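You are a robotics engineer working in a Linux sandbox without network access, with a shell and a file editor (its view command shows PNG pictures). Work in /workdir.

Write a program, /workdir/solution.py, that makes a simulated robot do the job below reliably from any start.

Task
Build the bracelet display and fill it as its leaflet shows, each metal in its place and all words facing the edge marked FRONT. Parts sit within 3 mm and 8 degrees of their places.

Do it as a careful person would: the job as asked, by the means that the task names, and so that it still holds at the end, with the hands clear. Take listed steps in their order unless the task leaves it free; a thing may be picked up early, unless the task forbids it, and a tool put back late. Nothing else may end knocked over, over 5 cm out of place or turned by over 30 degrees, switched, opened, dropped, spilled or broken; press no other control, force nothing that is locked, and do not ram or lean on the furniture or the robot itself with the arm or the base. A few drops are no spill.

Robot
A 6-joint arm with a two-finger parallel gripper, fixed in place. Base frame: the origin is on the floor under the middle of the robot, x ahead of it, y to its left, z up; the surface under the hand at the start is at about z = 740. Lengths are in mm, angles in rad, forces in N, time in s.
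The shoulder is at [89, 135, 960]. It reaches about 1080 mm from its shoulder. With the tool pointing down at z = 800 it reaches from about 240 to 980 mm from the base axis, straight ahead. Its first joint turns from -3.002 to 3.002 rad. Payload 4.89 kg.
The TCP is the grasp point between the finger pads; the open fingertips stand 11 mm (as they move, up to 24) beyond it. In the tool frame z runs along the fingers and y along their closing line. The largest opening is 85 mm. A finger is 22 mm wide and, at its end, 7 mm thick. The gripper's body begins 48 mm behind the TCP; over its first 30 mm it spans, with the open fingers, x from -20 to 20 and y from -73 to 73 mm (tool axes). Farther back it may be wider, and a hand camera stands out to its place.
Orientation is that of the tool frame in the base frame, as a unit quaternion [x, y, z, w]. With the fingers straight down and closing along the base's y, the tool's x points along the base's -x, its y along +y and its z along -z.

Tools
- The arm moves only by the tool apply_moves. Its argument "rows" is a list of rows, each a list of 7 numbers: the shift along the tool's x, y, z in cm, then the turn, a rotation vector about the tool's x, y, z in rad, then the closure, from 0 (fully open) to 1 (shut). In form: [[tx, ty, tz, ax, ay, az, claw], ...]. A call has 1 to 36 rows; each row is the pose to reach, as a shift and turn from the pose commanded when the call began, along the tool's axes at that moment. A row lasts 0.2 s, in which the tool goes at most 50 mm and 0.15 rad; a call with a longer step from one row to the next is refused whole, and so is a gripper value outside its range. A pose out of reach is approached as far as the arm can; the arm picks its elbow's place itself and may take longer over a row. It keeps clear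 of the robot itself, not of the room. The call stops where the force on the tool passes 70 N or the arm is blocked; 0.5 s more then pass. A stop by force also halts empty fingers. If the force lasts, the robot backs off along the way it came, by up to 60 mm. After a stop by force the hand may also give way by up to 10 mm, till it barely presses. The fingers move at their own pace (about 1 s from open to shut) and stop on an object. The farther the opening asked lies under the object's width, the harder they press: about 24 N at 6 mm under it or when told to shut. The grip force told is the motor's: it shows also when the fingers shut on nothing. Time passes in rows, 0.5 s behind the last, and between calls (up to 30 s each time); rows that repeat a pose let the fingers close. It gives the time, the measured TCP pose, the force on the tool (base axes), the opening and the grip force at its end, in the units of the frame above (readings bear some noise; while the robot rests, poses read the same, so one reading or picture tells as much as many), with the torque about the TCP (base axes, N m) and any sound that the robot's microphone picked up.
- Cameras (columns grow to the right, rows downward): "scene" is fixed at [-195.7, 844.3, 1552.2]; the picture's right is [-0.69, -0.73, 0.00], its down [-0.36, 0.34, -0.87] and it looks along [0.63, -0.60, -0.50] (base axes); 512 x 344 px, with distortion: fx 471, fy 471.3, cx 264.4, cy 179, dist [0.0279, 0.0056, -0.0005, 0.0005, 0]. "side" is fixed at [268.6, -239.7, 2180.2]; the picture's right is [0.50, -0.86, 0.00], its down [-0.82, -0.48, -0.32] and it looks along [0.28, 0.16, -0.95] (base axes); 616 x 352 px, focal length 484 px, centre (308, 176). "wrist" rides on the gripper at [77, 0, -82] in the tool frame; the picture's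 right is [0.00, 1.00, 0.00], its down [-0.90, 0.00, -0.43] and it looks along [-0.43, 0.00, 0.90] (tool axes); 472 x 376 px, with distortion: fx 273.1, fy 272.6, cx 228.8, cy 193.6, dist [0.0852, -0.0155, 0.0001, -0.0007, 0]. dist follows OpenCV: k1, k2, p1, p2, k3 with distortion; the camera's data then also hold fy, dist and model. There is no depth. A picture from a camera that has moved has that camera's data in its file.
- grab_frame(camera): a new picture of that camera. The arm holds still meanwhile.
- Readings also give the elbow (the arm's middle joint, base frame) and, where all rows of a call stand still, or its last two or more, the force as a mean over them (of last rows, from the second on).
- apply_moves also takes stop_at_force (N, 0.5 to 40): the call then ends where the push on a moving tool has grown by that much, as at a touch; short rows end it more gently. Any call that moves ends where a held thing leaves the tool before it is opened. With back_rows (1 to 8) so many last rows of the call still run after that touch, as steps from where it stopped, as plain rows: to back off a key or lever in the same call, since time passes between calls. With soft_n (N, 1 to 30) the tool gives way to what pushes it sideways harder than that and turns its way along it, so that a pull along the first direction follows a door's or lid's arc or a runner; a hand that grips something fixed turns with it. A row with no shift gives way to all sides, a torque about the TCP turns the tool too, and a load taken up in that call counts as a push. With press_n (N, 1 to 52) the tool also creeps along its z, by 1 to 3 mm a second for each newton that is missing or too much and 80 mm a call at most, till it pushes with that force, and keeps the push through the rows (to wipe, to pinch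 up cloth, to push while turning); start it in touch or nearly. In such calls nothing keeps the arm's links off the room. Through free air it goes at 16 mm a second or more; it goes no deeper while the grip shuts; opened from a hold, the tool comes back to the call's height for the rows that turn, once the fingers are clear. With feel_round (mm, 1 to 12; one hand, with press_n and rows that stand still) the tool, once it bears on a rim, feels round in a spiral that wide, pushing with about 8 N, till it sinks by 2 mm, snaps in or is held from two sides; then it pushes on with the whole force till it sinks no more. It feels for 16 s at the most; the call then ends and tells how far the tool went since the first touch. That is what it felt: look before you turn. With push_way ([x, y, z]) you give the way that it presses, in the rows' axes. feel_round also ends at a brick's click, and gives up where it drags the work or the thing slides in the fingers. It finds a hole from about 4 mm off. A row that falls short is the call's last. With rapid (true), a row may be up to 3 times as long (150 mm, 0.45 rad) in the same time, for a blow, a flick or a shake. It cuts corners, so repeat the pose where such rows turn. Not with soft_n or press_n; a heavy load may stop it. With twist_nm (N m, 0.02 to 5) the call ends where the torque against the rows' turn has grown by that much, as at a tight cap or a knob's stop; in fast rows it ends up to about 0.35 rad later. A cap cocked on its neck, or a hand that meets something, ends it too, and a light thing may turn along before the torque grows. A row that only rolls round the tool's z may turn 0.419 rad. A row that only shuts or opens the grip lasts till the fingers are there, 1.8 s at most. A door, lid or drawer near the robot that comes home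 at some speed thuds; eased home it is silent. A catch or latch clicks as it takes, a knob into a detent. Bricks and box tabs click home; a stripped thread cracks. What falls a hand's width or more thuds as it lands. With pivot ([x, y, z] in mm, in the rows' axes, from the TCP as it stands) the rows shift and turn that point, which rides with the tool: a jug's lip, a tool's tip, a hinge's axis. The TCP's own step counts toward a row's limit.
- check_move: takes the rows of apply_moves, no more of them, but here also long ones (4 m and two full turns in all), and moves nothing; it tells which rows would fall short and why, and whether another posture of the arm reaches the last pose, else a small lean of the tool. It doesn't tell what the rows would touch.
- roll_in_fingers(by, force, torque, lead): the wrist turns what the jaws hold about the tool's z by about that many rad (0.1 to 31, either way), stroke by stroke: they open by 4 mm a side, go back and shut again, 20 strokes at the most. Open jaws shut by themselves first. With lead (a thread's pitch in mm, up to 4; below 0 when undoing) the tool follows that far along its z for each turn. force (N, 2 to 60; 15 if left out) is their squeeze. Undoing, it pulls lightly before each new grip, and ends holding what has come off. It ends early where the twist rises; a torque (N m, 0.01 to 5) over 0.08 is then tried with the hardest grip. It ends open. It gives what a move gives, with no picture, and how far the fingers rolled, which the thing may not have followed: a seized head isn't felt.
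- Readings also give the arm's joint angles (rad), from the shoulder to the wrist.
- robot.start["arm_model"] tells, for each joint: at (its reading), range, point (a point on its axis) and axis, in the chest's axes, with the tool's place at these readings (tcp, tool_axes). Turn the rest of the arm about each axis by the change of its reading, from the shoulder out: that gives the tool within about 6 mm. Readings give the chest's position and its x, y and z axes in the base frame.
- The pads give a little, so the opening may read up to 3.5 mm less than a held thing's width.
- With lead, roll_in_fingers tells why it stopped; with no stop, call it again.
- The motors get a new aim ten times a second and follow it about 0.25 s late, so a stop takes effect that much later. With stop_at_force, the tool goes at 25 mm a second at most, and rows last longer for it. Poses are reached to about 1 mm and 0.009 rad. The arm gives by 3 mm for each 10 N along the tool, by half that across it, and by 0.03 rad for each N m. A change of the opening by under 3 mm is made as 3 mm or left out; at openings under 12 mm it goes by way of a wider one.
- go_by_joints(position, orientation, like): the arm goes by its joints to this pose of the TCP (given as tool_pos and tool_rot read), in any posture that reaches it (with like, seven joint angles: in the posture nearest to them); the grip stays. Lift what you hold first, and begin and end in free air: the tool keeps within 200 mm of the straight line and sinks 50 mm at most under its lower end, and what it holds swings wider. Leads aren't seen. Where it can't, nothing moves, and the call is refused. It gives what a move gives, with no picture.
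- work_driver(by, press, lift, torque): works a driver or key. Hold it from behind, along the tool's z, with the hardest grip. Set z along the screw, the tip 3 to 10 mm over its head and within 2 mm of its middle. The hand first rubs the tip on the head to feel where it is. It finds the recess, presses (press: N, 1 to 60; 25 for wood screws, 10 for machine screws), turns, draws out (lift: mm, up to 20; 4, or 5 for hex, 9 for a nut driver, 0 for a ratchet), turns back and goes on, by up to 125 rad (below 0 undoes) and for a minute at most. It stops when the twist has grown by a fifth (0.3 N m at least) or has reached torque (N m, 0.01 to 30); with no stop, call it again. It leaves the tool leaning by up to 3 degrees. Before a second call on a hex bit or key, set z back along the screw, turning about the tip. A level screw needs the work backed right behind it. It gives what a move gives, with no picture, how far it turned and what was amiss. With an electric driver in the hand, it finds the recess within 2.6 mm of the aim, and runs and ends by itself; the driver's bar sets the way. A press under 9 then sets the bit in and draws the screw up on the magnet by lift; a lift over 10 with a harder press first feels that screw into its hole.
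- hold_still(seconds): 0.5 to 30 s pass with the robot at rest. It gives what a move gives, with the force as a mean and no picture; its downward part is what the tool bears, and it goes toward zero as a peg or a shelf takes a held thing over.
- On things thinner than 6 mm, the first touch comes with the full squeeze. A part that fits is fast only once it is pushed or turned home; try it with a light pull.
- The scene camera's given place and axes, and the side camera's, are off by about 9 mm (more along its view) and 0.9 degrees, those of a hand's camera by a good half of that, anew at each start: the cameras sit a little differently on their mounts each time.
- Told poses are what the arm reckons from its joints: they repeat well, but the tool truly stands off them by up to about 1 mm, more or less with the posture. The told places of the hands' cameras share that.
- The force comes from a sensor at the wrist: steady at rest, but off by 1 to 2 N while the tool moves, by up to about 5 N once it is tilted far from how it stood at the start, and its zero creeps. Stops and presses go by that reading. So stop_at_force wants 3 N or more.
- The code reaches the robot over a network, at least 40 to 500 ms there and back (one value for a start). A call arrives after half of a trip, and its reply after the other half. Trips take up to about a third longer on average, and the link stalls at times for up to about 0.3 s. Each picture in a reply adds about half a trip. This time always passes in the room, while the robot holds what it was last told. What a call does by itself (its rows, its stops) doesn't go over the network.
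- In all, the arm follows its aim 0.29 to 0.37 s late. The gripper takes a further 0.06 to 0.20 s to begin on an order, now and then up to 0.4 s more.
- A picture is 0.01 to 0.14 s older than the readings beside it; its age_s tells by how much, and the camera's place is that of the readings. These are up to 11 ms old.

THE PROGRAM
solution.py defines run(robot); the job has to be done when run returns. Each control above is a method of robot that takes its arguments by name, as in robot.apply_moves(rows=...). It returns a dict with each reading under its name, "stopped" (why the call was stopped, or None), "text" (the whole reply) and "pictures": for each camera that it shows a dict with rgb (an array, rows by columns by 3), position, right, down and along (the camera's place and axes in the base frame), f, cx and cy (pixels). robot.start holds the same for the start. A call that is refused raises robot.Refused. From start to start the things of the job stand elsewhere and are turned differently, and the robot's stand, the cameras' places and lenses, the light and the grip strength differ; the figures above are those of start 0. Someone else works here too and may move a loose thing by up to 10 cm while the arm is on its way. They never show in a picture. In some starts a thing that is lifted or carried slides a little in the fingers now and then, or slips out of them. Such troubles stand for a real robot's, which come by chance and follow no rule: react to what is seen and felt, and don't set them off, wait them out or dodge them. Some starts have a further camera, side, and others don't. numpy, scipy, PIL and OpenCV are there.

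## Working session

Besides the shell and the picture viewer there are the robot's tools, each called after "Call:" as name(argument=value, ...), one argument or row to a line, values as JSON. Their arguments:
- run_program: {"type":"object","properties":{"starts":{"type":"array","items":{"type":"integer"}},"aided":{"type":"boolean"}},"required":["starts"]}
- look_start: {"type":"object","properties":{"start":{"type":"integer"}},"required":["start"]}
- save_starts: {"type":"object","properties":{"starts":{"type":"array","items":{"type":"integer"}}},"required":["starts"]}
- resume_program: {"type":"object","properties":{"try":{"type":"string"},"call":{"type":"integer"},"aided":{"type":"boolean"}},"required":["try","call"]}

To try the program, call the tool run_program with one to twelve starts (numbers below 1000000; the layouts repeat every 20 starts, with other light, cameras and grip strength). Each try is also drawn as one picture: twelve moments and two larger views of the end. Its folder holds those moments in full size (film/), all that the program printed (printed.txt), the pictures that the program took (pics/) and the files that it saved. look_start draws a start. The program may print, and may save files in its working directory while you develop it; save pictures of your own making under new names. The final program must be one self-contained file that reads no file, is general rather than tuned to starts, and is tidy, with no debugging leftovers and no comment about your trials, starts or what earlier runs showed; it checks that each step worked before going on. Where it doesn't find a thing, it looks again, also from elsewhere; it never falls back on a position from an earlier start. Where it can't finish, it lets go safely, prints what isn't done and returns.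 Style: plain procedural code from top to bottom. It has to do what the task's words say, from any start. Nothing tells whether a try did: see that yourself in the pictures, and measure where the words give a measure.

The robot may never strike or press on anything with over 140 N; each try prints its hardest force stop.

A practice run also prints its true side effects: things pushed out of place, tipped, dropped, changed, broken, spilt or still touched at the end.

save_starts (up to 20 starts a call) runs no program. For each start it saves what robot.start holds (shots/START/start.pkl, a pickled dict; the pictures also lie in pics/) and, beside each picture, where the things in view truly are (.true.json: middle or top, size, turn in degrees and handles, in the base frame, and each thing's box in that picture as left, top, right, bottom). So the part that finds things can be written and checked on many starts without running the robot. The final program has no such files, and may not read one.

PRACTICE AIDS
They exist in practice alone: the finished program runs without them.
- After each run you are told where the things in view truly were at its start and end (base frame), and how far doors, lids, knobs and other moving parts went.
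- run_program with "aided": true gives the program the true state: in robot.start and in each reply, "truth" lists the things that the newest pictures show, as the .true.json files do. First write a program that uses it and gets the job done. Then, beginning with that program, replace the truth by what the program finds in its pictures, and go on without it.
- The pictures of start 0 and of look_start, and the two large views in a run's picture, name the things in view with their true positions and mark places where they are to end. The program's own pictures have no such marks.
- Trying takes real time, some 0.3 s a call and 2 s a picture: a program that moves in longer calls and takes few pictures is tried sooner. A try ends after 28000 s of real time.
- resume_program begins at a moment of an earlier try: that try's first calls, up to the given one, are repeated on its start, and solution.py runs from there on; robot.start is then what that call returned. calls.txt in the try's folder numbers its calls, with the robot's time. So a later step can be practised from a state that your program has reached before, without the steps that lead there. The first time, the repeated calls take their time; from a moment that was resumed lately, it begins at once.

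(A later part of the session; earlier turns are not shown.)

```bash
cd /workdir/dev; cat s6_*.py
```

```text
# ---------------------------------------------------------------- finding the parts

COUNT = {"board": 1, "side": 2, "step": 2, "sign": 1, "former": 6, "cuff": 6}
# The heights over the table at which each kind is laid out.
LAID_OUT = {"board": (0,), "side": (24,), "step": (18,), "sign": (12,), "former": (0, 8), "cuff": (0, 8)}
# The ways in which a part can be put down on level ground, upright first. A step is laid flat from its end.
RESTS = {"side": [pose(z=13), pose(z=5, pitch=90), pose(z=5, pitch=-90)],
         "step": [pose(), pose(z=118.6, pitch=-68), pose(z=16, roll=180)],
         "former": [pose(), pose(z=20.1, roll=90), pose(z=20.1, roll=-90), pose(z=26, roll=180)],
         "cuff": [pose(), pose(z=23.2, roll=90), pose(z=19.5, roll=-90)]}
# The pitches and rolls at which a fallen part is looked for.
LEANS = {"side": [(0, 0), (0, 15), (0, -15), *((way * pitch, 0) for pitch in (20, 45, 70, 90) for way in (1, -1))],
         "step": [(0, 0), *((way * pitch, turn * roll) for way in (1, -1) for turn in (1, -1)
                                      for pitch, roll in ((10, 0), (20, 0), (0, 25), (0, 55), (0, 90), (12, 25)))],
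         "sign": [(0, roll) for roll in (0, 45, -45, 90, -90)],
         "former": [(30, 0), (60, 0), *((0, roll) for roll in (0, 30, 60, 90, 135, 180))],
         "cuff": [(30, 0), (-30, 0), (65, 0), (-65, 0), *((0, roll) for roll in (0, 30, -30, 60, -60, 90, -90))]}
# The heights over the table on which it may have come to rest.
LEVELS = (0, 8, 20, 40, 53, 66, 79, 89, 102, 115)
# Up to which turn, and in which steps.
FALLEN_TURNS = {"side": (360, 4), "step": (180, 3), "sign": (360, 3), "former": (360, 15), "cuff": (360, 15)}
# The agreement from which on a part counts as found.
CONFIRMED = {"board": 0.45, "side": 0.42, "step": 0.38, "sign": 0.4, "former": 0.33, "cuff": 0.28}
# Points inside those kinds of parts that have a colour of their own.
INSIDE = {"former": patch((-17, 17), (-7, 7), 13, 5), "step": patch((-100, 100), (-18, 18), 4.5, 9),
          "sign": transform(pose(roll=90), patch((-100, 100), (6, 38), 0, 8)),
          "side": transform(pose(pitch=-90), patch((5, 55), (0, 80), 0, 8))}
# How the viewpoints are moved from one survey of the table to the next.
SURVEY_SHIFTS = ((0, 0), (-80, 60), (60, 30))
# How each metal tints what it mirrors.
TINTS = {"aluminium": (0.0, 0.0), "brass": (0.47, -1.2), "copper": (0.85, -0.62)}


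def parts_of(kind):
    return [part for part in state["parts"] if part["kind"] == kind]


def display():
    """The plinth and what has been put in place on it."""
    return [part for part in state["parts"] if part["placed"]]


def bodies_of(parts):
    return [(SHAPES[part["kind"]], part["pose"]) for part in parts]


def hiding(*parts):
    """The other known parts, which may hide these."""
    return bodies_of(all_but(state["held"], *parts))


def lettering(views, T, points):
    """How much the brightness varies over these points of a part, as it does where words stand."""
    colours = colours_at(views, T, points)
    return np.std(brightness(colours)) if len(colours) > 30 else 0.0


def sign_words(views, T):
    facing = [view for view in views if transform(inverse(T), camera_of(view)[:3, 3])[1] < -40]
    return lettering(facing, T @ pose(roll=90), patch((-100, 100), (14, 32), 2.5, 3.3))


def tints_of(cuff, views):
    """Compares the colours on a cuff's wall with those of the ground that the wall mirrors."""
    T, rows, tints = cuff["pose"], oval_edges(29.8, 22.3, 7.5, np.linspace(130, 410, 57), [(1, 0)]), []
    for view in views:
        to_eye = transform(inverse(T), camera_of(view)[:3, 3]) - rows[:, :3]
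        slant = (to_eye * rows[:, 6:9]).sum(1) / np.linalg.norm(to_eye, axis=1)
        out, seen, both = np.sign(slant)[:, None] * rows[:, 6:9], np.abs(slant) > 0.25, []
        for points in (transform(T, rows[:, :3] + out), transform(T, rows[:, :3] + 9 * out - [0, 0, 7.5])):
            pixels, inside = project(view, points)
            seen &= inside & ~blocked(view, points, hiding(cuff))
            both.append(tint_of(sample(view["image"], pixels)))
        tints.append((both[0] - both[1])[seen])
    return np.vstack(tints)


def name_metals(seen, views):
    """Adds what the views show of these cuffs' colours, and shares the metals out, two cuffs to each.

    The cuffs just seen count most, and those in place keep their metal.
    """
    for cuff in seen:
        if tilt_of(cuff["pose"]) < 10 and cuff["pose"][2, 3] < TABLE + 12:
            cuff["tints"] = np.vstack([cuff["tints"], tints_of(cuff, views)])
    cuffs, metals = parts_of("cuff"), 2 * list(TINTS)
    if cuffs:
        misfit = [[np.sum((np.median(cuff["tints"], axis=0) - TINTS[metal]) ** 2) * (1 + any(cuff is one for one in seen))
                   + 100 * (cuff["placed"] and cuff["metal"] != metal) for metal in metals] for cuff in cuffs]
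        for i, j in zip(*linear_sum_assignment(misfit)):
            cuffs[i]["metal"] = metals[j]


def middle_of(kind, T):
    return transform(T, [0, 0, SHAPES[kind]["points"][:, 2].max() / 2])


def has_space(kind, T, play):
    """Whether a part at this pose keeps out of the table, the leaflet and the known parts."""
    points, middle = transform(T, SHAPES[kind]["points"][::3]), middle_of(kind, T)
    depths = [TABLE - points[:, 2].min()]
    for shape, other in hiding():
        local = transform(inverse(other), points)[:, None]
        depths.append(np.minimum(local - shape["boxes"][:, 0], shape["boxes"][:, 1] - local).min(-1).max(initial=0))
    return (max(depths) < play and cdist([middle[:2]], state["leaflet"][:, :2]).min() > 10
            and all(np.linalg.norm(middle - middle_of(kind, twin["pose"])) > 12 for twin in parts_of(kind)))


def is_steady(kind, T, play):
    """Whether a part at this pose has its weight over the places where it touches the table and the known parts."""
    points = transform(T, SHAPES[kind]["points"])
    near = obstacles()
    near = near[((near > points.min(0) - 15) & (near < points.max(0) + 15)).all(1)]
    gaps = np.minimum(points[:, 2] - TABLE, cdist(points, near).min(1, initial=99) - 3)
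    touching = np.float32(points[gaps < play, :2])
    middle = tuple(map(float, points.mean(0)[:2]))
    return len(touching) > 0 and cv2.pointPolygonTest(cv2.convexHull(touching), middle, True) > -3 * play


def looks_right(kind, views, T):
    """Whether a part can lie at this pose, and the colours there suit its kind."""
    if kind == "board":
        return apart(T, display()[0]["pose"])[0] > 200
    if not has_space(kind, T, 4) or kind not in ("former", "sign"):
        return has_space(kind, T, 4)
    colours = colours_at(views, T, INSIDE[kind], hiding())
    return len(colours) > 10 and np.median(colours[:, 0]) < 0.45 * state["plinth_red"]


def stands_apart(kind, T):
    """Whether no known part has its middle at, over or under that of a part at this pose."""
    return kind == "board" or all(
        np.hypot(*(middle_of(kind, T) - middle_of(other["kind"], other["pose"]))[:2]) > (30 if kind == other["kind"] else 22)
        for other in all_but(*parts_of("board"), *parts_of("tray")))


def fit_loose(kind, views, guess, others):
    """Fits a loose part: lying as laid out if it may be, else level at any height, or else anyhow."""
    laid_out = [pose(*guess[:2, 3], TABLE + height, yaw_of(guess)) for height in LAID_OUT[kind]
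                if abs(guess[2, 3] - TABLE - height) < 12 and tilt_of(guess) < 25]
    level = [levelled(guess)] if tilt_of(guess) < 25 and not laid_out else []
    return fit(kind, views, [(laid_out, LYING), (level, LEVEL), ([guess], LOOSE)], others)


def add_part(kind, T, views):
    if kind == "sign":
        T = max(T, T @ pose(yaw=180), key=lambda turned: sign_words(views, turned))
    state["parts"].append({"kind": kind, "pose": T, "home": T, "metal": None, "placed": False, "handled": False,
                           "fallen": False, "failed": [], "tints": np.zeros((1, 2))})
    if kind in INSIDE:
        state["parts"][-1]["colour"] = np.median(colours_at(views, T, INSIDE[kind]), axis=0)


def discover(kind, views):
    """Adds the parts of a kind that the views show lying as laid out, and that aren't known yet."""
    fits = []
    for view in views:
        for _, guess in search(view, kind, 1.1 * (camera_of(view)[2, 3] - TABLE), [pose(z=np.mean(LAID_OUT[kind]))], 8):
            if not any(apart(guess, T)[0] < 8 and score > CONFIRMED[kind] + 0.1 for T, score in fits):
                fits.append(fit_loose(kind, views, guess, hiding()))
    for T, score in sorted(fits, key=lambda pair: -pair[1]):
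        if (score > CONFIRMED[kind] and len(parts_of(kind)) < COUNT[kind]
                and stands_apart(kind, T) and looks_right(kind, views, T)):
            add_part(kind, T, views)
            show(f"found {kind} {score:.2f}", T)


def refit(part, views):
    """Fits a part anew; tells whether the views confirm it."""
    kind = part["kind"]
    if part["placed"]:
        T, score = fit(kind, views, [([part["pose"]], SEATED), ([part["pose"]], LOOSE)], hiding(part))
    else:
        T, score = fit_loose(kind, views, part["pose"], hiding(part))
    show(f"  refit {kind} {score:.2f}", T, part["pose"])
    if score > CONFIRMED[kind] - 0.08:
        part["pose"] = T
    return score > CONFIRMED[kind] - 0.08


def tell_way_up(part, views):
    """Sets a step's pose by whether the views show its pegs."""
    def merit(T):
        return agreement("pegs", views, T, [(SHAPES["step"], T), *hiding(part)]) + 0.2 * (tilt_of(T) > 120)
    if part["kind"] == "step":
        part["pose"] = max(part["pose"], part["pose"] @ pose(z=STEP_THICKNESS, roll=180), key=merit)
        show(f"  way up {tilt_of(part['pose']):.0f} {agreement('pegs', views, part['pose'], hiding(part)):.2f}")


def in_sight(part, views):
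    """Whether a view has nearly all of a part in it."""
    points = transform(part["pose"], SHAPES[part["kind"]]["edges"][::4, :3])
    return any(np.mean(project(view, points)[1] & ~blocked(view, points, hiding(part))) > 0.8 for view in views)


def take_stock(views, kinds):
    """Forgets the loose parts that are gone from their places, and adds those that are new."""
    for kind in kinds:
        for part in parts_of(kind):
            if not part["placed"] and in_sight(part, views) and not refit(part, views):
                if part["handled"]:
                    part["fallen"] = True
                else:
                    state["parts"] = all_but(part)
        if len(parts_of(kind)) < COUNT[kind]:
            discover(kind, views)
    name_metals(parts_of("cuff"), views)
    show("  metals " + " ".join(f"{c['metal'][:2]}{np.round(np.median(c['tints'], axis=0), 2)}" for c in parts_of("cuff")))


def find_plinth(robot):
    """Finds the plinth and its FRONT, and calibrates the wrist camera on it; tells whether that worked."""
    for _ in range(4):
        scene = make_view(robot.grab_frame(camera="scene")["pictures"]["scene"])
        score, T = search(scene, "plinth", 700, [pose()], 1, 4.0)[0]
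        view = views_round(robot, T[:3, 3], [(0, 0, 0, 370, 0)])[0] if score > 0.45 else look(robot)
        _, T = search(view, "plinth", 400, [pose()], 1, 3.0)[0]
        views = [view, *views_round(robot, T[:3, 3], [(0, -60, 0, 300, 25), (0, -170, 0, 330, 0), (0, -50, -110, 230, 0),
                                                      (-40, 0, 0, 190, 0), (0, 50, 90, 230, 0), (0, 170, 0, 330, 0)])]
        T, score = calibrate(views, T)
        if score > 0.62:
            front = patch((-22, 22), (-90, -80), PLINTH_HEIGHT, 1.5)
            add_part("plinth", max(T, T @ pose(yaw=180), key=lambda turned: lettering(views, turned, front)), views)
            state["parts"][0]["placed"], state["table"] = True, pose(*T[:3, 3], bearing(T[:, 3]))
            state["plinth_red"] = np.median(colours_at(views, T, patch((-90, 90), (-70, 70), PLINTH_HEIGHT, 20))[:, 0])
            ground = colours_at(views, state["table"], patch((-220, -150), (-120, 120), 0, 10))
            state["table_tint"] = np.median(tint_of(ground), axis=0)
            show(f"plinth {score:.2f}", state["parts"][0]["pose"])
            return True
    return False


def find_surroundings(robot):
    """Finds the wall at the table's right edge and the leaflet behind the plinth, to keep off them."""
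    centre, views = state["table"][:3, 3], []
    for spots in ([(20, 0, 0, 400, 10), (-20, -280, -10, 440, 0)], [(0, -300, -60, 400, 0), (60, 80, 0, 400, 0)]):
        views += views_round(robot, centre, spots)
        wall_rise, wall = border(views[1:], state["table"] @ pose(y=-570), bareness, 400, 80, 180)
        card_rise, card = border(views, state["table"] @ pose(220, yaw=-90), brightness, 410, 130, 110)
        if wall_rise > 0.3 and card_rise > 0.8:
            break
    if wall_rise > 0.3:
        state["wall"], state["table"] = wall, pose(*centre, yaw_of(wall))
    if card_rise > 0.8:
        state["leaflet"] = transform(card @ pose(roll=59), patch((-220, 220), (0, 330), 0, 12))
    show(f"wall {wall_rise:.2f} leaflet {card_rise:.2f}", wall)


def look_in_front(robot):
    """Looks at the table between the display and the robot, where parts can be put down."""
    state["front_views"] = views_round(robot, transform(state["table"], [-220, 0, 0]), [(0, 0, 0, 380, 0)])


def survey(robot, shift):
    """Takes stock of the parts to the left and right of the plinth, from viewpoints moved by `shift`."""
    centre = transform(state["table"], [*shift, 0])
    views = views_round(robot, centre, [(x, y, 0, 260, 0) for x, y in (
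        (130, -210), (130, -370), (-10, -370), (-150, -370), (-150, -210), (-10, -210))])
    take_stock(views, ("board", "former", "cuff"))
    views = views_round(robot, centre, [(-90, 290, 0, 350, 0), (-30, 350, 30, 300, 15), (80, 300, -30, 300, 0)])
    take_stock(views, ("side", "step", "sign"))
    if parts_of("sign") and not parts_of("tray"):
        add_part("tray", levelled(parts_of("sign")[0]["home"]) @ pose(0, -35, -12), views)


def views_near(robot, place, kind, spread):
    distance = 250 if kind in ("former", "cuff") else 340
    return views_round(robot, place, [(-spread, -spread, 0, distance, 0), (-spread, spread, 0, distance, 10),
                                      (spread, spread / 2, 0, distance, 0), (spread, -spread, 0, distance, 0)])


def views_from_behind(robot):
    """Views of the back of the plinth that reach under the upper step."""
    plinth = display()[0]["pose"]
    return [view_from(robot, viewpoint(transform(plinth, [x, 40, 25]), yaw_of(plinth) - 90, 240, lean))
            for x, lean in ((50, 10), (50, 35), (-50, 35), (-50, 10))]


def look_round(robot, part):
    """Takes stock of the parts near one that wasn't as expected."""
    views = views_near(robot, part["pose"][:3, 3], part["kind"], 60)
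    take_stock(views, ("former", "cuff") if part["kind"] in ("former", "cuff") else ("side", "step", "sign"))


def narrowed(view, part):
    """The view with an interest only in edges that border on a part's colour and belong to no known part."""
    interest = np.ones(view["image"].shape[:2], np.uint8)
    if "colour" in part:
        similar = likeness(view["image"], part["colour"]) * (1 - bareness(view["image"])) > 0.3
        interest = cv2.dilate(cv2.morphologyEx(np.uint8(similar), cv2.MORPH_OPEN, np.ones((2, 2))), np.ones((9, 9)))
    for other in state["parts"]:
        _, pixels, normals, _ = visible_edges(view, SHAPES[other["kind"]], other["pose"], hiding(other))
        along = 2.5 * normals[:, ::-1] * [1, -1]
        cv2.polylines(interest, np.int32(np.rint(np.stack([pixels - along, pixels + along], 1))), False, 0, 2)
    return {**view, "interest": np.float32(interest)}


def fallen_guesses(part, views, radius):
    """Poses at which the views suggest a fallen part: the two likeliest of each view for each height and lean."""
    kind, start = part["kind"], part["last_held"]
    top = max(start[2, 3] - TABLE + 15, 30)
    leans = [pose(pitch=pitch, roll=roll) @ pose(*-middle_of(kind, pose())) for pitch, roll in sorted(set(LEANS[kind]))]
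    rests = [shifted(T, z=height - transform(T, SHAPES[kind]["points"])[:, 2].min())
             for T in leans for height in LEVELS if height < (30 if kind == "side" else top)]
    guesses = [shifted(start, z=-drop) for drop in np.arange(0, top, 8)]
    for view in views:
        taken = Counter()
        for score, T in search(view, kind, radius, rests, 8, 3.0, range(0, *FALLEN_TURNS[kind])):
            rest = tuple(T[2].round(2))
            if score > 0.28 and taken[rest] < 2 and is_steady(kind, T, 7) and has_space(kind, T, 9):
                taken[rest] += 1
                if np.abs((np.array(guesses) - T) * [40, 40, 40, 1]).max((1, 2)).min() > 7:
                    guesses.append(T)
    return guesses


def fallen_poses(part, views, radius, guesses=()):
    """The likely poses of a fallen part in these views with their merits, the best first."""
    kind, narrow, rated = part["kind"], [narrowed(view, part) for view in views], []

    def rate(guess):
        T, score = fit(kind, narrow, [([guess], LOOSE)], hiding())
        if score > 0.15 and looks_right(kind, views, T):
            doubt = np.hypot(*(T - part["last_held"])[:2, 3]) / 3000 + 0.25 * (not is_steady(kind, T, 4))
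            rated.append((T, np.mean([weakest_agreement(kind, seen, T, hiding()) for seen in (views, narrow)]) - doubt))
            rated.sort(key=lambda pair: -pair[1])
    for guess in [*guesses, *fallen_guesses(part, narrow, radius)]:
        rate(guess)
    for T, _ in rated[:3]:
        about = pose(*middle_of(kind, T))
        for turn, nudge in product(range(0, 360, 45), (pose(pitch=6), pose(pitch=15), pose(8, 0, 6), pose(8, 0, -6))):
            rate(about @ pose(yaw=turn) @ nudge @ pose(yaw=-turn) @ inverse(about) @ T)
    return rated


def hunt(robot, part):
    """Looks for a part that has fallen, and at what it may have hit: near by, behind the display, and farther off.

    The two likeliest finds of each round are checked in new views from round them.
    """
    kind, place, state["parts"] = part["kind"], part["last_held"][:3, 3] - [0, 0, 25], all_but(part)
    move(robot, within_reach(shifted(state["hand"], z=80)))
    grip(robot, 85)
    best, enough, checked = CONFIRMED[kind] - 0.1, CONFIRMED[kind] + 0.08, []
    for turn, spread in enumerate((60, None, 120, 190), 1):
        views = views_near(robot, place, kind, spread) if spread else views_from_behind(robot)
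        follow_display(views)
        for other in all_but(*display(), *parts_of("board"), *parts_of("tray")):
            if in_sight(other, views):
                refit(other, views)
        for guess, merit in fallen_poses(part, views, 240):
            middle = middle_of(kind, guess)
            if best < enough and merit > 0.15 and len(checked) < 2 * turn and np.all(cdist([middle], checked or [SHOULDER]) > 40):
                checked.append(middle)
                show(f"hunt wide {merit:.2f}", guess)
                near = views_near(robot, middle, kind, 50) + ([] if spread else views)
                T, merit = next(iter(fallen_poses(part, near, 130, [guess])), (None, 0))
                show(f"hunt {merit:.2f}", T)
                if merit > best:
                    best = merit
                    part.update(pose=T, fallen=False, failed=[], tints=np.median(part["tints"], axis=0)[None])
                    tell_way_up(part, near)
        if best >= enough:
            break
    if not part["fallen"]:
        state["parts"].append(part)


def follow_display(views):
    """Moves the plinth and all that is on it to where the views show them; tells whether they do."""
    parts = display()
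    motion = fit_motion(bodies_of(parts), views, parts[0]["pose"], LYING, hiding(*parts))
    score = max(agreement(part["kind"], views, motion @ part["pose"], hiding(part)) for part in parts)
    show(f"  display {score:.2f}", motion @ parts[0]["pose"], parts[0]["pose"])
    if score > 0.25:
        for part in parts:
            part["pose"] = motion @ part["pose"]
    return score > 0.25


def find_display(robot):
    """Looks for the display from higher up, in case it has been moved."""
    plinth = display()[0]["pose"]
    views = views_near(robot, plinth[:3, 3], "plinth", 50)
    guesses = [T for view in views for _, T in search(view, "plinth", 220, [pose()], 2, 3.0)]
    T, score = fit("plinth", views, [([plinth], LYING), (guesses, LYING)])
    T = min(T, T @ pose(yaw=180), key=lambda turned: apart(plinth, turned)[1])
    if score > 0.35:
        for part in display():
            part["pose"] = T @ inverse(plinth) @ part["pose"]
    return follow_display(views)
```

```bash
cd /workdir/dev; sed -n 1,300p s7_*.py
```

```text
# ---------------------------------------------------------------- choosing a grasp

def grasps(holds, depths):
    """Hand poses in a part's frame, leaning every way about the closing line.

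    A hold is a pose between the pads, with y along the closing line, the part's width there and a cost;
    a depth tells how far the fingertips reach past that point, and a cost.
    """
    return [{"hand": hold @ pose(pitch=pitch) @ pose(z=fingertip(width) - depth), "width": width, "cost": cost + more}
            for hold, width, cost in holds for depth, more in depths for pitch in np.arange(-180, 180, 7.5)]


def oval_holds(a, b, z, slants):
    """Holds across an oval, for slants from its short axis with their costs."""
    return [(pose(0, 0, z, turn + side * slant), 2 * np.hypot(a * np.sin(np.radians(slant)), b * np.cos(np.radians(slant))), cost)
            for slant, cost in slants for side in ((1, -1) if slant % 90 else (1,)) for turn in (0, 180)]


GRASPS = {
    "side": grasps([(pose(0, 22, 53, 90), 10, 0), (pose(0, 22, 53, -90), 10, 5)], ((17, 0), (9, 1.5)))
    + grasps([(pose(0, 74.5, 88, yaw), 26, 8) for yaw in (0, 180)], ((4, 0), (-2.5, 0.5), (-5.5, 1), (-9, 3)))
    + grasps([(pose(0, y, z, roll=roll), width, cost) for roll in (90, -90)
              for y, z, width, cost in ((-3, 24.6, 75.2, 7), (-27, 6.5, 38.9, 7), (-57.5, 16.8, 33.6, 9))], ((4, 0), (1, 2))),
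    "step": grasps([(pose(x, 0, 4.5, yaw), 54, abs(x) / 12) for x in (0, -34, 34, -68, 68) for yaw in (0, 180)],
                   ((11, 0), (3.5, 1.5), (1.5, 3)))
    + grasps([(pose(x, 0, 4.5, yaw), 54, 12) for x in (-98, 98) for yaw in (0, 180)], ((8, 0), (2, 2)))
    + grasps([(pose(0, y, 12.5, yaw), 16.2, 9 + abs(y) / 3) for y in (0, -7, 7) for yaw in (90, -90)], ((2.2, 0), (-2, 3))),
    "sign": grasps([(pose(0, 0, 33, yaw), 4, 0) for yaw in (0, 180)], ((19, 0), (7, 1.5))),
    "former": grasps(oval_holds(27.4, 20.1, 13, ((0, 0), (30, 2.5), (55, 4), (90, 3))), ((10, 0), (4, 1), (-3, 3))),
    "cuff": grasps(oval_holds(30.7, 23.2, 7.5, ((60, 0), (54, 0.75), (48, 1.5), (72, 0), (90, 0))),
                   ((5, 0), (2, 1.5), (-1.5, 3), (-5, 5)))}


def room_at(hand, width, points):
    """The room that the hand has round a grasp; far below zero where the arm can't take the pose."""
    over = hand @ pose(z=35)
    if (abs(roll_of(hand)) > ROLL_LIMIT - 5 or tilt_of(hand) > 62
            or max(stretch(hand), stretch(over), cramp(hand), cramp(over)) > -3):
        return -100.0
    return min(room_round(hand, hand_boxes(width + 7), points, 3.0), arm_room(hand, points) - 6,
               wall_room(hand, width) - 6, wall_room(over, width) - 6)


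def steadied(T):
    """A part's pose as the jaws will set it: without a slight tilt, or, upside down, without rocking on its pegs."""
    if tilt_of(T) > 158:
        return levelled(T @ pose(roll=180)) @ pose(roll=180)
    return levelled(T) if tilt_of(T) < 3.5 else T


def best_grasp(part, targets, at=None):
    """The best grasp both for picking a part, where it is or at another pose, and for placing it at one of the targets.

    It comes with that target and with a merit, which is under -100 where the hand has no room.
    """
    T, points = steadied(part["pose"] if at is None else at), obstacles(part)
    options, best, aloft = [], {"merit": -999.0, "room": -100.0}, pose(z=2 * TABLE)
    for grasp in GRASPS[part["kind"]]:
        lean = tilt_of(T @ grasp["hand"])
        if lean < 62:
            failures = sum(np.allclose(grasp["hand"][:3, :3], other[:3, :3], atol=0.2) for other in part["failed"])
            options += [(grasp["cost"] + 3 * failures + lean / 12 + tilt_of(target @ grasp["hand"]) / 5, grasp, target)
                        for target in targets if tilt_of(target @ grasp["hand"]) < 62]
    for cost, grasp, target in sorted(options, key=lambda option: option[0]):
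        if 5 - cost <= best["merit"]:
            break
        hand, width = grasp["hand"], grasp["width"]
        if room_round(aloft @ hand, hand_boxes(width + 7), transform(aloft, SHAPES[part["kind"]]["points"])) < 1:
            continue
        room = room_at(T @ hand, width, points)
        room = min(room, room_at(target @ hand, width, points) + 1) if room > -100 else room
        merit = min(room, 5) - 100 * (room < 0.7) - cost
        if merit > best["merit"]:
            best = {**grasp, "target": target, "merit": merit, "room": room}
    return best


# ---------------------------------------------------------------- picking

# How far a part goes down from first meeting its carrier until it is home.
ENTRY = {"side": 13, "step": 8, "sign": 18, "former": 7, "cuff": 26}
# How a held part may have moved, in the hand's frame: hardly, by sliding, or by sliding and tipping.
FIRM = leeway(0.05, 0.5, 0.05, 0.05, 0.05, 0.3)
SLID = leeway(3, 0.5, 4, 0.05, 0.05, 0.3)
TIPPED = leeway(3, 0.5, 4, 0.1, 6, 0.3)
# By how much a slip has to agree better to be believed. The camera sees the held sign edge-on, which shows none.
DOUBT = {"side": 0.1, "step": 0.12, "sign": 1.0, "former": 0.05, "cuff": 0.05}


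def sight(robot, hand, kind, height):
    """Two views from the sides of the place under a hand pose, with the hand turned as it is there."""
    near = {"side": -10, "step": -50, "sign": -50}.get(kind, 35)
    return [view_from(robot, raised(hand @ pose(x, y, height), 15)) for x, y in ((near, -45), (75, 40))]


def hover_height(kind, grasp):
    """How far the hand has to go back from a grasp to have its fingertips clear of the part."""
    points = transform(inverse(grasp["hand"]), SHAPES[kind]["points"])
    return points[np.abs(points[:, 0]) < 25, 2].max() + fingertip(grasp["width"]) + 12


def twisted_holds():
    """Poses in the hand, near the last one, at which an oval that has turned between the pads fills the opening."""
    kind = state["held"]["kind"]
    middle, holds = pose(*middle_of(kind, state["in_hand"])), []
    for yaw in range(-90, 91, 4):
        T = middle @ pose(yaw=yaw) @ inverse(middle) @ state["in_hand"]
        across = transform(T, SHAPES[kind]["points"])[:, 1]
        holds.append((abs(np.ptp(across) - state["opening"]) + abs(yaw) / 40, shifted(T, y=-(across.max() + across.min()) / 2)))
    return [pose(x, 0, z, pitch=pitch) @ T for _, T in sorted(holds, key=lambda pair: pair[0])[:4]
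            for x, z, pitch in product(range(-12, 13, 4), (0, -5), (-12, 0, 12))]


def check_hold(robot):
    """Looks how the held part sits in the fingers now, compared with how it was gripped."""
    view, kind = look(robot), state["held"]["kind"]
    view.update(told=inverse(state["hand"]) @ view["told"], tool=UPRIGHT, held=[])
    oval, pads = leeway(0, 0, 0, 2, 0, 4) * (kind in ("former", "cuff")), pose(z=10 - fingertip(state["opening"]))
    if oval.any() and abs(state["opening"] - state["width"]) > 1:
        state["gripped"], _ = fit(kind, [view], [(twisted_holds(), TIPPED + oval / 2)], (), pads)
        state["width"] = state["opening"]
        show(f"  twisted {_:.2f}", inverse(pads) @ state["gripped"] @ inverse(state["in_hand"]) @ pads)
    gripped = state["gripped"]
    shifts = [pose(x, 0, z) @ gripped for x, z in ((0, 4), (0, 0), (0, -4), (0, -9), (0, -14), (0, -19), (4, 0), (-4, 0))]
    tips = [pads @ pose(z=z, pitch=pitch) @ inverse(pads) @ gripped for z in (0, -6) for pitch in (-24, -14, -6, 0, 6, 14, 24)]
    tiers = [([gripped], FIRM + oval), (shifts, SLID + oval), ([state["in_hand"], *tips], TIPPED + oval)]
    state["in_hand"], score = fit(kind, [view], tiers, (), pads, DOUBT[kind])
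    show(f"  hold {score:.2f} {state['opening']}", inverse(pads) @ state["in_hand"] @ inverse(gripped) @ pads)


def is_covered(part):
    """Whether a step of the display hangs over a part."""
    own = transform(part["pose"], SHAPES[part["kind"]]["points"])
    return any(cdist(own[:, :2], transform(step["pose"], SHAPES["step"]["points"])[:, :2]).min() < 6
               for step in display() if step["kind"] == "step" and step["pose"][2, 3] > own[:, 2].max() - 3)


def draw_out(robot, part):
    """Draws the held part out from under a step, towards the side from which the hand came."""
    plinth = display()[0]["pose"]
    way = plinth[:3, 1] * np.sign(transform(inverse(plinth) @ state["hand"], [0, 0, 200])[1] - 22.5)
    for rise in (4, 1, 1, 1, 0, 0, 0, 0):
        if not (state["held"] and is_covered(part) and creep(robot, shifted(state["hand"], *10 * way[:2], rise), 2.0, 10)):
            break


def lift(robot, part):
    """Lifts the part that the fingers have shut on; tells whether it stays in the hand."""
    gripped = inverse(state["hand"]) @ steadied(part["pose"])
    state.update(held=part, gripped=gripped, in_hand=gripped, width=state["opening"])
    part["handled"] = True
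    check_hold(robot)
    state["gripped"] = state["in_hand"]
    draw_out(robot, part)
    creep(robot, shifted(state["hand"], z=28 + ENTRY[part["kind"]] * (part["kind"] in ("side", "sign"))), 2.5, 20)
    if state["held"]:
        check_hold(robot)
    return state["held"] is part


def pick(robot, part, targets):
    """Takes a part in a way that suits one of these targets and lifts it; tells whether it is in the hand."""
    kind, metal, grasp = part["kind"], part["metal"], best_grasp(part, targets)
    views = sight(robot, steadied(part["pose"]) @ grasp["hand"], kind, hover_height(kind, grasp) + 10)
    if not refit(part, views):
        part["fallen"] = part["handled"]
        return False
    if kind == "cuff":
        name_metals([part], views)
    if part["handled"]:
        tell_way_up(part, views)
    grasp = best_grasp(part, targets)
    show(f"  grasp merit {grasp['merit']:.1f} room {grasp['room']:.1f} w {grasp.get('width', 0):.0f}", grasp.get("hand"))
    if part["metal"] != metal or grasp["room"] < 0:
        return False
    width, hover = grasp["width"], hover_height(kind, grasp)
    grip(robot, width + (14 if width < 30 else 8))
    views.append(view_from(robot, steadied(part["pose"]) @ grasp["hand"] @ pose(z=hover)))
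    if agreement(kind, views[-1:], part["pose"], hiding(part)) < 0.15 or not refit(part, views):
        return False
    hand = steadied(part["pose"]) @ grasp["hand"]
    if settle(robot, hand @ pose(z=hover - 8)) and creep(robot, hand, 2.5, 5):
        grip(robot, 0)
        if abs(state["opening"] - width) < 1.3:
            return lift(robot, part)
    show(f"  missed: opening {state['opening']} for {width:.1f}, {state['stopped']}", state["hand"], hand)
    part["failed"].append(grasp["hand"])
    grip(robot, max(state["opening"], width + 10))
    move(robot, hand @ pose(z=hover), 10)
    return False


# ---------------------------------------------------------------- placing

# Offsets along and across the hand at which a part is tried again where it lands on a rim.
PROBES = [(0, 0), (1.2, 0), (-1.2, 0), (0, 1.1), (0, -1.1), (2.4, 0), (-2.4, 0), (0, 2.2), (0, -2.2), (0, 0)]


def alike(kind, T):
    """The poses that are the same to look at for a part of this kind."""
    return [T, T @ pose(yaw=180)] if kind in ("step", "former") else [T]


def place_of(job):
    return levelled(display()[0]["pose"]) @ job["place"]


def seats_of(job):
    """Where a part may go: by where the parts that carry it really are, and within its play towards its place."""
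    seat, carriers = place_of(job), [other["part"] for other in job["on"]]
    if len(carriers) == 2:
        left, right = (transform(part["pose"], job["place"][:3, 3] - [0, 0, PLINTH_HEIGHT]) for part in carriers)
        seat = pose(*(left + right) / 2, bearing(right - left))
    elif carriers:
        T = min(alike(carriers[0]["kind"], levelled(carriers[0]["pose"])), key=lambda T: apart(T, seat)[1])
        seat = T @ inverse(job["on"][0]["place"]) @ job["place"]
    return alike(job["kind"], shifted(seat, *(place_of(job) - seat)[:3, 3] * [0.35, 0.35, 1]))


def sight_seat(robot, job, hand):
    """Measures the display and a job's carriers, with the hand turned as it will be there."""
    views = sight(robot, hand, job["kind"], ENTRY[job["kind"]] + 25)
    if not follow_display(views) and find_display(robot):
        return
    for carrier in job["on"]:
        if in_sight(carrier["part"], views):
            refit(carrier["part"], views)


def best_target(targets):
    """The target that suits the way the part is held, and the room that the hand has there."""
    points = obstacles()
    hands = [target @ inverse(state["in_hand"]) for target in targets]
    rooms = [room_at(hand, state["width"], points) for hand in hands]
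    best = np.argmax([min(room, 5) - abs(roll_of(hand)) / 500 - tilt_of(hand) / 20 for room, hand in zip(rooms, hands)])
    return targets[best], rooms[best]


def stops_on_way(start, target):
    """Poses low over the table that bring a part in from FRONT; from behind they lead round the robot's side."""
    plinth, table = levelled(display()[0]["pose"]), state["table"]
    ends = transform(inverse(plinth), [start[:3, 3], target[:3, 3]])
    stops = [(transform(plinth, [x, min(y, -150), 38]), target) for x, y, _ in ends]
    if ends[0, 1] > max(abs(ends[0, 0]), 120):
        corners = transform(inverse(table), [start[:3, 3], stops[1][0]])
        stops[:1] = [(transform(table, [-215, y, 38]), steadied(start)) for _, y, _ in corners]
    return [shifted(T, *(place - T[:3, 3])) for place, T in stops]


def carry(robot, target):
    """Takes the held part to a pose, and looks how it is held; tells whether it got there.

    What goes high up on the display is kept low for as long as may be.
    """
    part = state["held"]
    if part["kind"] in ("step", "former", "cuff") and np.hypot(*(target - part["pose"])[:2, 3]) > 110:
        for stop in stops_on_way(part["pose"], target):
            if not travel(robot, raised(stop @ inverse(state["in_hand"]), 20)):
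                return False
        check_hold(robot)
    if not travel(robot, target @ inverse(state["in_hand"])):
        return False
    check_hold(robot)
    return True


def touch_down(robot, aim, entry, depth):
    """Feels the way down to a hand pose, and up to `depth` beyond it; tells whether the part met something."""
    if not settle(robot, shifted(aim, z=entry + 22)):
        return False
    if creep(robot, shifted(aim, z=entry + 4), 2.0, 4) and settle(robot, shifted(aim, z=entry + 4)):
        creep(robot, shifted(aim, z=-depth), 1.0, 4)
    return bool(state["held"] and state["stopped"])


def lower(robot, target, entry, offsets, rims):
    """Lowers the held part onto a target, trying these offsets while it lands on a rim; tells whether it is down.

    It is down where the touch comes as low as the grip suggests, just where the picture of the hold
    suggests, or well below an earlier touch. `rims` collects the heights of those.
    """
    for x, y in offsets:
        if not state["held"] or not carry(robot, shifted(target, z=entry + 22)):
            return False
        hand = target @ inverse(state["in_hand"])
        if room_at(hand, state["width"], obstacles()) < -1:
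            return False
        slide = (hand @ state["gripped"])[2, 3] - target[2, 3]
        aim = shifted(hand, *levelled(hand)[:3, :3] @ [x, y, 0])
        touched = touch_down(robot, aim, entry, 8 + max(slide, 0))
        show(f"  down {x} {y} {touched} slide {slide:.1f}", state["hand"], hand)
        height, allowed = state["hand"][2, 3] - hand[2, 3], max(entry / 2, 3.5)
        if touched and (height + slide < allowed or abs(height) < 2.5 or state["hand"][2, 3] < max(rims) - 0.7 * entry - 1):
            return True
        rims.append(state["hand"][2, 3] if touched else 0)
        if state["held"]:
            move(robot, shifted(aim, z=entry + 22), 8)
    return False
```

```bash
cd /workdir/dev; sed -n 301,540p s7_*.py; cat rep.py ed.py
```

```text
def insert(robot, job):
    """Brings the held part into its place; tells whether it went home."""
    rims = [0]
    for offsets in ([(0, 0), (0, 0)], PROBES):
        target, room = best_target(seats_of(job))
        if room < -1:
            return False
        if offsets is PROBES:
            sight_seat(robot, job, shifted(target, z=15) @ inverse(state["in_hand"]))
        if lower(robot, best_target(seats_of(job))[0], ENTRY[job["kind"]], offsets, rims):
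            return True
        if not state["held"]:
            return False
    return False


def release(robot):
    """Lets go and draws the hand back."""
    state["held"] = None
    grip(robot, state["opening"] + 8)
    move(robot, state["hand"] @ pose(z=45), 8)


def free_spot(length, width):
    """The middle of a bare patch of the table between the display and the robot, with room round it."""
    frame, points = state["table"] @ pose(-220, yaw=90), obstacles()
    ground = patch((-length / 2, length / 2), (-width / 2, width / 2), 0, 10)
    box = np.array([[[-length / 2, -width / 2, -99], [length / 2, width / 2, 0]]])

    def merit(T):
        bare = np.nan_to_num(measure_at(state["front_views"], transform(T, ground), bareness)) > 0.3
        room = room_round(shifted(T, z=60), box, points, 9)
        return bare.mean() + min(room, 10) / 10 + room / 200 - apart(frame, T)[0] / 2000
    return max((frame @ pose(*place) for place in patch((-200, 200), (-60, 60), 0, 20)), key=merit)


def resting_places(part):
    """Poses in which to put a part down meanwhile: upright, lying so that it can be set upright, and lying anyhow."""
    kind = part["kind"]
    if kind == "sign":
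        return [[part["home"]]]
    spot = free_spot(*{"side": (230, 190), "step": (400, 90)}.get(kind, (110, 100)))
    turns = (0, 180) if kind == "step" else range(0, 360, 45)
    upright, lying = ([spot @ pose(yaw=turn) @ shifted(rest, *-middle_of(kind, rest)[:2]) for turn in turns for rest in rests]
                      for rests in (RESTS[kind][:1], RESTS[kind][1:]))
    return [upright, [T for T in lying if best_grasp(part, upright, T)["merit"] > -100], lying]


def lay_flat(robot):
    """Lowers a step that stands on one end along the arc about that end; it swivels between the pads meanwhile."""
    start, pads = state["hand"], pose(z=10 - fingertip(state["opening"]))
    foot = min(transform(state["held"]["pose"], [[-128, 0, 0], [128, 0, 0]]), key=lambda end: end[2])
    arm = (start @ pads)[:3, 3] - foot
    length, rise = np.linalg.norm(arm), np.degrees(np.arctan2(arm[2], np.hypot(*arm[:2])))
    poses = []
    for share in np.linspace(0, 1, 37)[1:]:
        place = (pose(*foot, bearing(arm), -3.5 - (rise - 3.5) * (1 - share)) @ pose(length))[:3, 3]
        hand = between(start, levelled(start), share)
        poses.append(shifted(hand, *(place - (hand @ pads)[:3, 3])))
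    send(robot, poses, stop_at_force=25)
    if state["held"]:
        state["held"]["pose"] = state["held"]["last_held"] = pose(*foot[:2], TABLE, bearing(arm)) @ pose(128)


def put_down(robot, places):
    """Puts the held part down in the first of the lists of poses that the hand has room for, or else as it is."""
    entry = 16 if state["held"]["kind"] == "sign" else 0
    for targets in filter(None, places):
        target, room = best_target(targets)
        if room > -1 and lower(robot, target, entry, PROBES if entry else PROBES[:2], [0]):
            break
        if not state["held"]:
            return
    else:
        travel(robot, raised(shifted(state["hand"], *(places[0][0][:2, 3] - state["hand"][:2, 3])), 25))
        for _ in range(5):
            if not creep(robot, shifted(state["hand"], z=-60), 2.0, 4):
                break
    if state["held"] and state["held"]["kind"] == "step" and abs(state["held"]["pose"][2, 0]) > 0.8:
        lay_flat(robot)
    if state["held"]:
        release(robot)


# ---------------------------------------------------------------- the job

def leaflet():
    """The leaflet's steps in their order: each part's kind, metal and place, and the steps that carry it."""
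    def job(name, kind, place, on=(), metal=None):
        return {"name": name, "kind": kind, "place": place, "on": on, "metal": metal, "part": None, "attempts": 0}
    sides = [job(f"{name} side", "side", pose(x, 0, PLINTH_HEIGHT)) for name, x in (("left", -SIDE_X), ("right", SIDE_X))]
    steps = [job(f"{name} step", "step", pose(0, y, z), sides) for name, y, z in (("lower", -57.5, 44), ("upper", 22.5, 80))]
    formers = [job(f"{name} former of the {step['name']}", "former", step["place"] @ pose(x, 0, STEP_THICKNESS), [step])
               for step in steps for name, x in zip(("left", "middle", "right"), PEG_X)]
    cuffs = [job(f"{metal} cuff on the {former['name']}", "cuff", former["place"], [former], metal)
             for former, metal in zip(formers, ("aluminium", "brass", "copper", "copper", "aluminium", "brass"))]
    cuffs.sort(key=lambda cuff: cuff["metal"])
    return [*reversed(sides), *steps, *formers, *cuffs, job("sign", "sign", pose(0, 74.6, 115), sides)]


def is_done(job):
    return job["part"] is not None


def sits_within(job, part, distance, angle):
    """Whether a part is this near to a job's place."""
    kind, T = job["kind"], part["pose"]
    return any(np.linalg.norm(middle_of(kind, T) - middle_of(kind, place)) < distance and apart(T, place)[1] < angle
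               for place in alike(kind, place_of(job)))


def next_part(job):
    """The loose part to take for a job: one that has been moved before, else the one that is easiest to take."""
    parts = [part for part in parts_of(job["kind"]) if not part["placed"] and part["metal"] == job["metal"]]
    return max(parts, key=lambda part: (part["handled"], best_grasp(part, seats_of(job))["merit"]), default=None)


def turn_over(robot, part):
    """Moves a part that can't go into its place directly to where it can be taken better.

    Where the hand has no way to take it, it is sought anew.
    """
    look_in_front(robot)
    places = resting_places(part)
    for i, targets in enumerate(places):
        if best_grasp(part, targets)["merit"] > -100:
            if pick(robot, part, targets):
                put_down(robot, places[i:])
            return
    part.update(fallen=True, last_held=part["pose"])


def judge(robot, job, part, hand):
    """Looks closely how a part sits, and ticks the job off if it sits well."""
    views, T = sight(robot, hand, job["kind"], 50), part["pose"]
    follow_display(views)
    if abs(T[2, 3] - place_of(job)[2, 3]) < 3 and tilt_of(T) < 6:
        part["pose"] = pose(*T[:2, 3], place_of(job)[2, 3], yaw_of(T))
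    part["placed"] = True
    found = refit(part, views)
    if found:
        tell_way_up(part, views)
    part["placed"] = found and sits_within(job, part, *((2.3, 5.5) if job["attempts"] < 4 else (3, 8)))
    job["part"] = part if part["placed"] else None
    show(f"  placed {part['placed']}", part["pose"], place_of(job))


def place_part(robot, job, part):
    """Picks a part, puts it in its place and looks how it sits."""
    grasp = best_grasp(part, seats_of(job))
    if "hand" in grasp and sits_within(job, part, 4, 10):
        judge(robot, job, part, grasp["target"] @ grasp["hand"])
    if is_done(job):
        return
    if grasp["merit"] < -100 or (tilt_of(part["pose"]) > 30 and job["kind"] != "sign"):
        turn_over(robot, part)
        return
    sight_seat(robot, job, grasp["target"] @ grasp["hand"])
    if best_grasp(part, seats_of(job))["merit"] < -100 or not pick(robot, part, seats_of(job)):
        return
    if insert(robot, job):
        hand = state["hand"]
        release(robot)
        judge(robot, job, part, hand)
    elif state["held"]:
        put_down(robot, resting_places(part))


def review(jobs, views):
    """Takes back the steps whose parts aren't in their places any more; a part that carries others is in its place."""
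    for job in reversed(jobs):
        carries = any(is_done(other) and any(job is carrier for carrier in other["on"]) for other in jobs)
        part = job["part"]
        if part and not carries and in_sight(part, views):
            if not (refit(part, views) and sits_within(job, part, 3, 8)):
                part["placed"], job["part"] = False, None
            show(f"  final {job['name']} {part['placed']}", part["pose"], place_of(job))


def work_on(robot, job):
    """Makes one attempt at a step of the leaflet."""
    job["attempts"] += 1
    part = next_part(job)
    if part is None:
        survey(robot, SURVEY_SHIFTS[job["attempts"] % 3])
        job["attempts"] += 1
        return
    show(f"== {job['name']}", part["pose"])
    place_part(robot, job, part)
    if not is_done(job) and not part["fallen"]:
        grip(robot, 85)
        look_round(robot, part)


def inspect(robot, jobs):
    """Looks over the whole display."""
    grip(robot, 85)
    views = views_round(robot, display()[0]["pose"][:3, 3] + [0, 0, 50], [
        (0, -60, 0, 240, 0), (-60, 0, 0, 230, 15), (0, 60, 0, 240, 0), (40, 0, 0, 270, 0)])
    follow_display(views)
    review(jobs, views)


def build(robot, jobs):
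    """Works through the leaflet in its order, going back to any step that has come undone."""
    while True:
        fallen = [part for part in state["parts"] if part["fallen"]]
        for part in fallen:
            hunt(robot, part)
        if fallen or all(map(is_done, jobs)):
            inspect(robot, jobs)
        job = next((job for job in jobs if not is_done(job)), None)
        if job is None or job["attempts"] >= 12:
            return
        work_on(robot, job)


def run(robot):
    note(robot.start)
    first = make_view(robot.start["pictures"]["wrist"])
    state["tool_in_camera"] = inverse(first["told"]) @ state["hand"] @ UPRIGHT
    jobs = leaflet()
    if find_plinth(robot):
        find_surroundings(robot)
        look_in_front(robot)
        for shift in SURVEY_SHIFTS:
            if any(len(parts_of(job["kind"])) < COUNT[job["kind"]] for job in jobs):
                survey(robot, shift)
        build(robot, jobs)
    missing = [job["name"] for job in jobs if not is_done(job)]
    print("Not done: " + "; ".join(missing) if missing else "The display is built and filled.")
# rep.py runs : short report of the debug logs
import sys,glob,re
for run in sum((sorted(glob.glob('/workdir/runs/'+r),key=lambda x:(x[:17],int(x.split('start')[1].split('_')[0]))) for r in sys.argv[1:]),[]):
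    L=open(run+'/dbg.txt').read().splitlines(); o=[]; job=''; seen={}; F={}
    for l in L:
        t=l.split('] ',1)[-1].strip(); i=l.split(']')[0][1:] if l.startswith('[') else ''
        n=[float(x) for x in re.findall(r'-?\d+\.\d+',t)]
        if t.startswith('=='):
            job=re.sub(r' -?\d.*','',t[3:]).replace(' of the','').replace(' on the','').replace(' step','').replace(' former',' f'); seen[job]=seen.get(job,0)+1
        elif t.startswith(('missed','hunt','The ','placed False','STOP','TEST','truth','A move')) and 'built' not in t: o.append(f'{i} {job}: {t[:130]}')
        elif t.startswith('down') and (abs(n[-4])>2.5 or 'False' in t): o.append(f'{i} {job}: {t[:80]}')
        elif t.startswith('hold') and (max(map(abs,n[-6:-3]))>2 or max(map(abs,n[-3:]))>4.5 or n[0]<.2): o.append(f'{i} {job}: {t}')
        elif t.startswith('final') and 'False' in t: o.append(f'{i} {t}')
        elif t.startswith('display') and (n[0]<.28 or max(map(abs,n[1:3]))>2): o.append(f'{i} {job}: {t}')
        if t.startswith('placed True'): F[job]=n
        if t.startswith('final') and 'True' in t: F[t.split('True')[0]]=n
    F=list(F.values())
    print(run[14:],L[-2][:40],L[-1],'| max mm %.1f deg %.1f'%(max([sum(x*x for x in f[:3])**.5 for f in F]+[0]),max([max(map(abs,f[3:])) for f in F]+[0])),'| retries',{k:v for k,v in seen.items() if v>1})
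    for x in o[:int(__import__('os').environ.get('N',14))]: print('    ',x)
def sub(f,a,b,n=1):
    f='/workdir/dev/'+f; s=open(f).read(); assert a in s,(f,a); open(f,'w').write(s.replace(a,b,n))
def cut(f,a,b,new):
    f='/workdir/dev/'+f; s=open(f).read(); i=s.index(a); j=s.index(b,i) if b else len(s); open(f,'w').write(s[:i]+new+s[j:])
```

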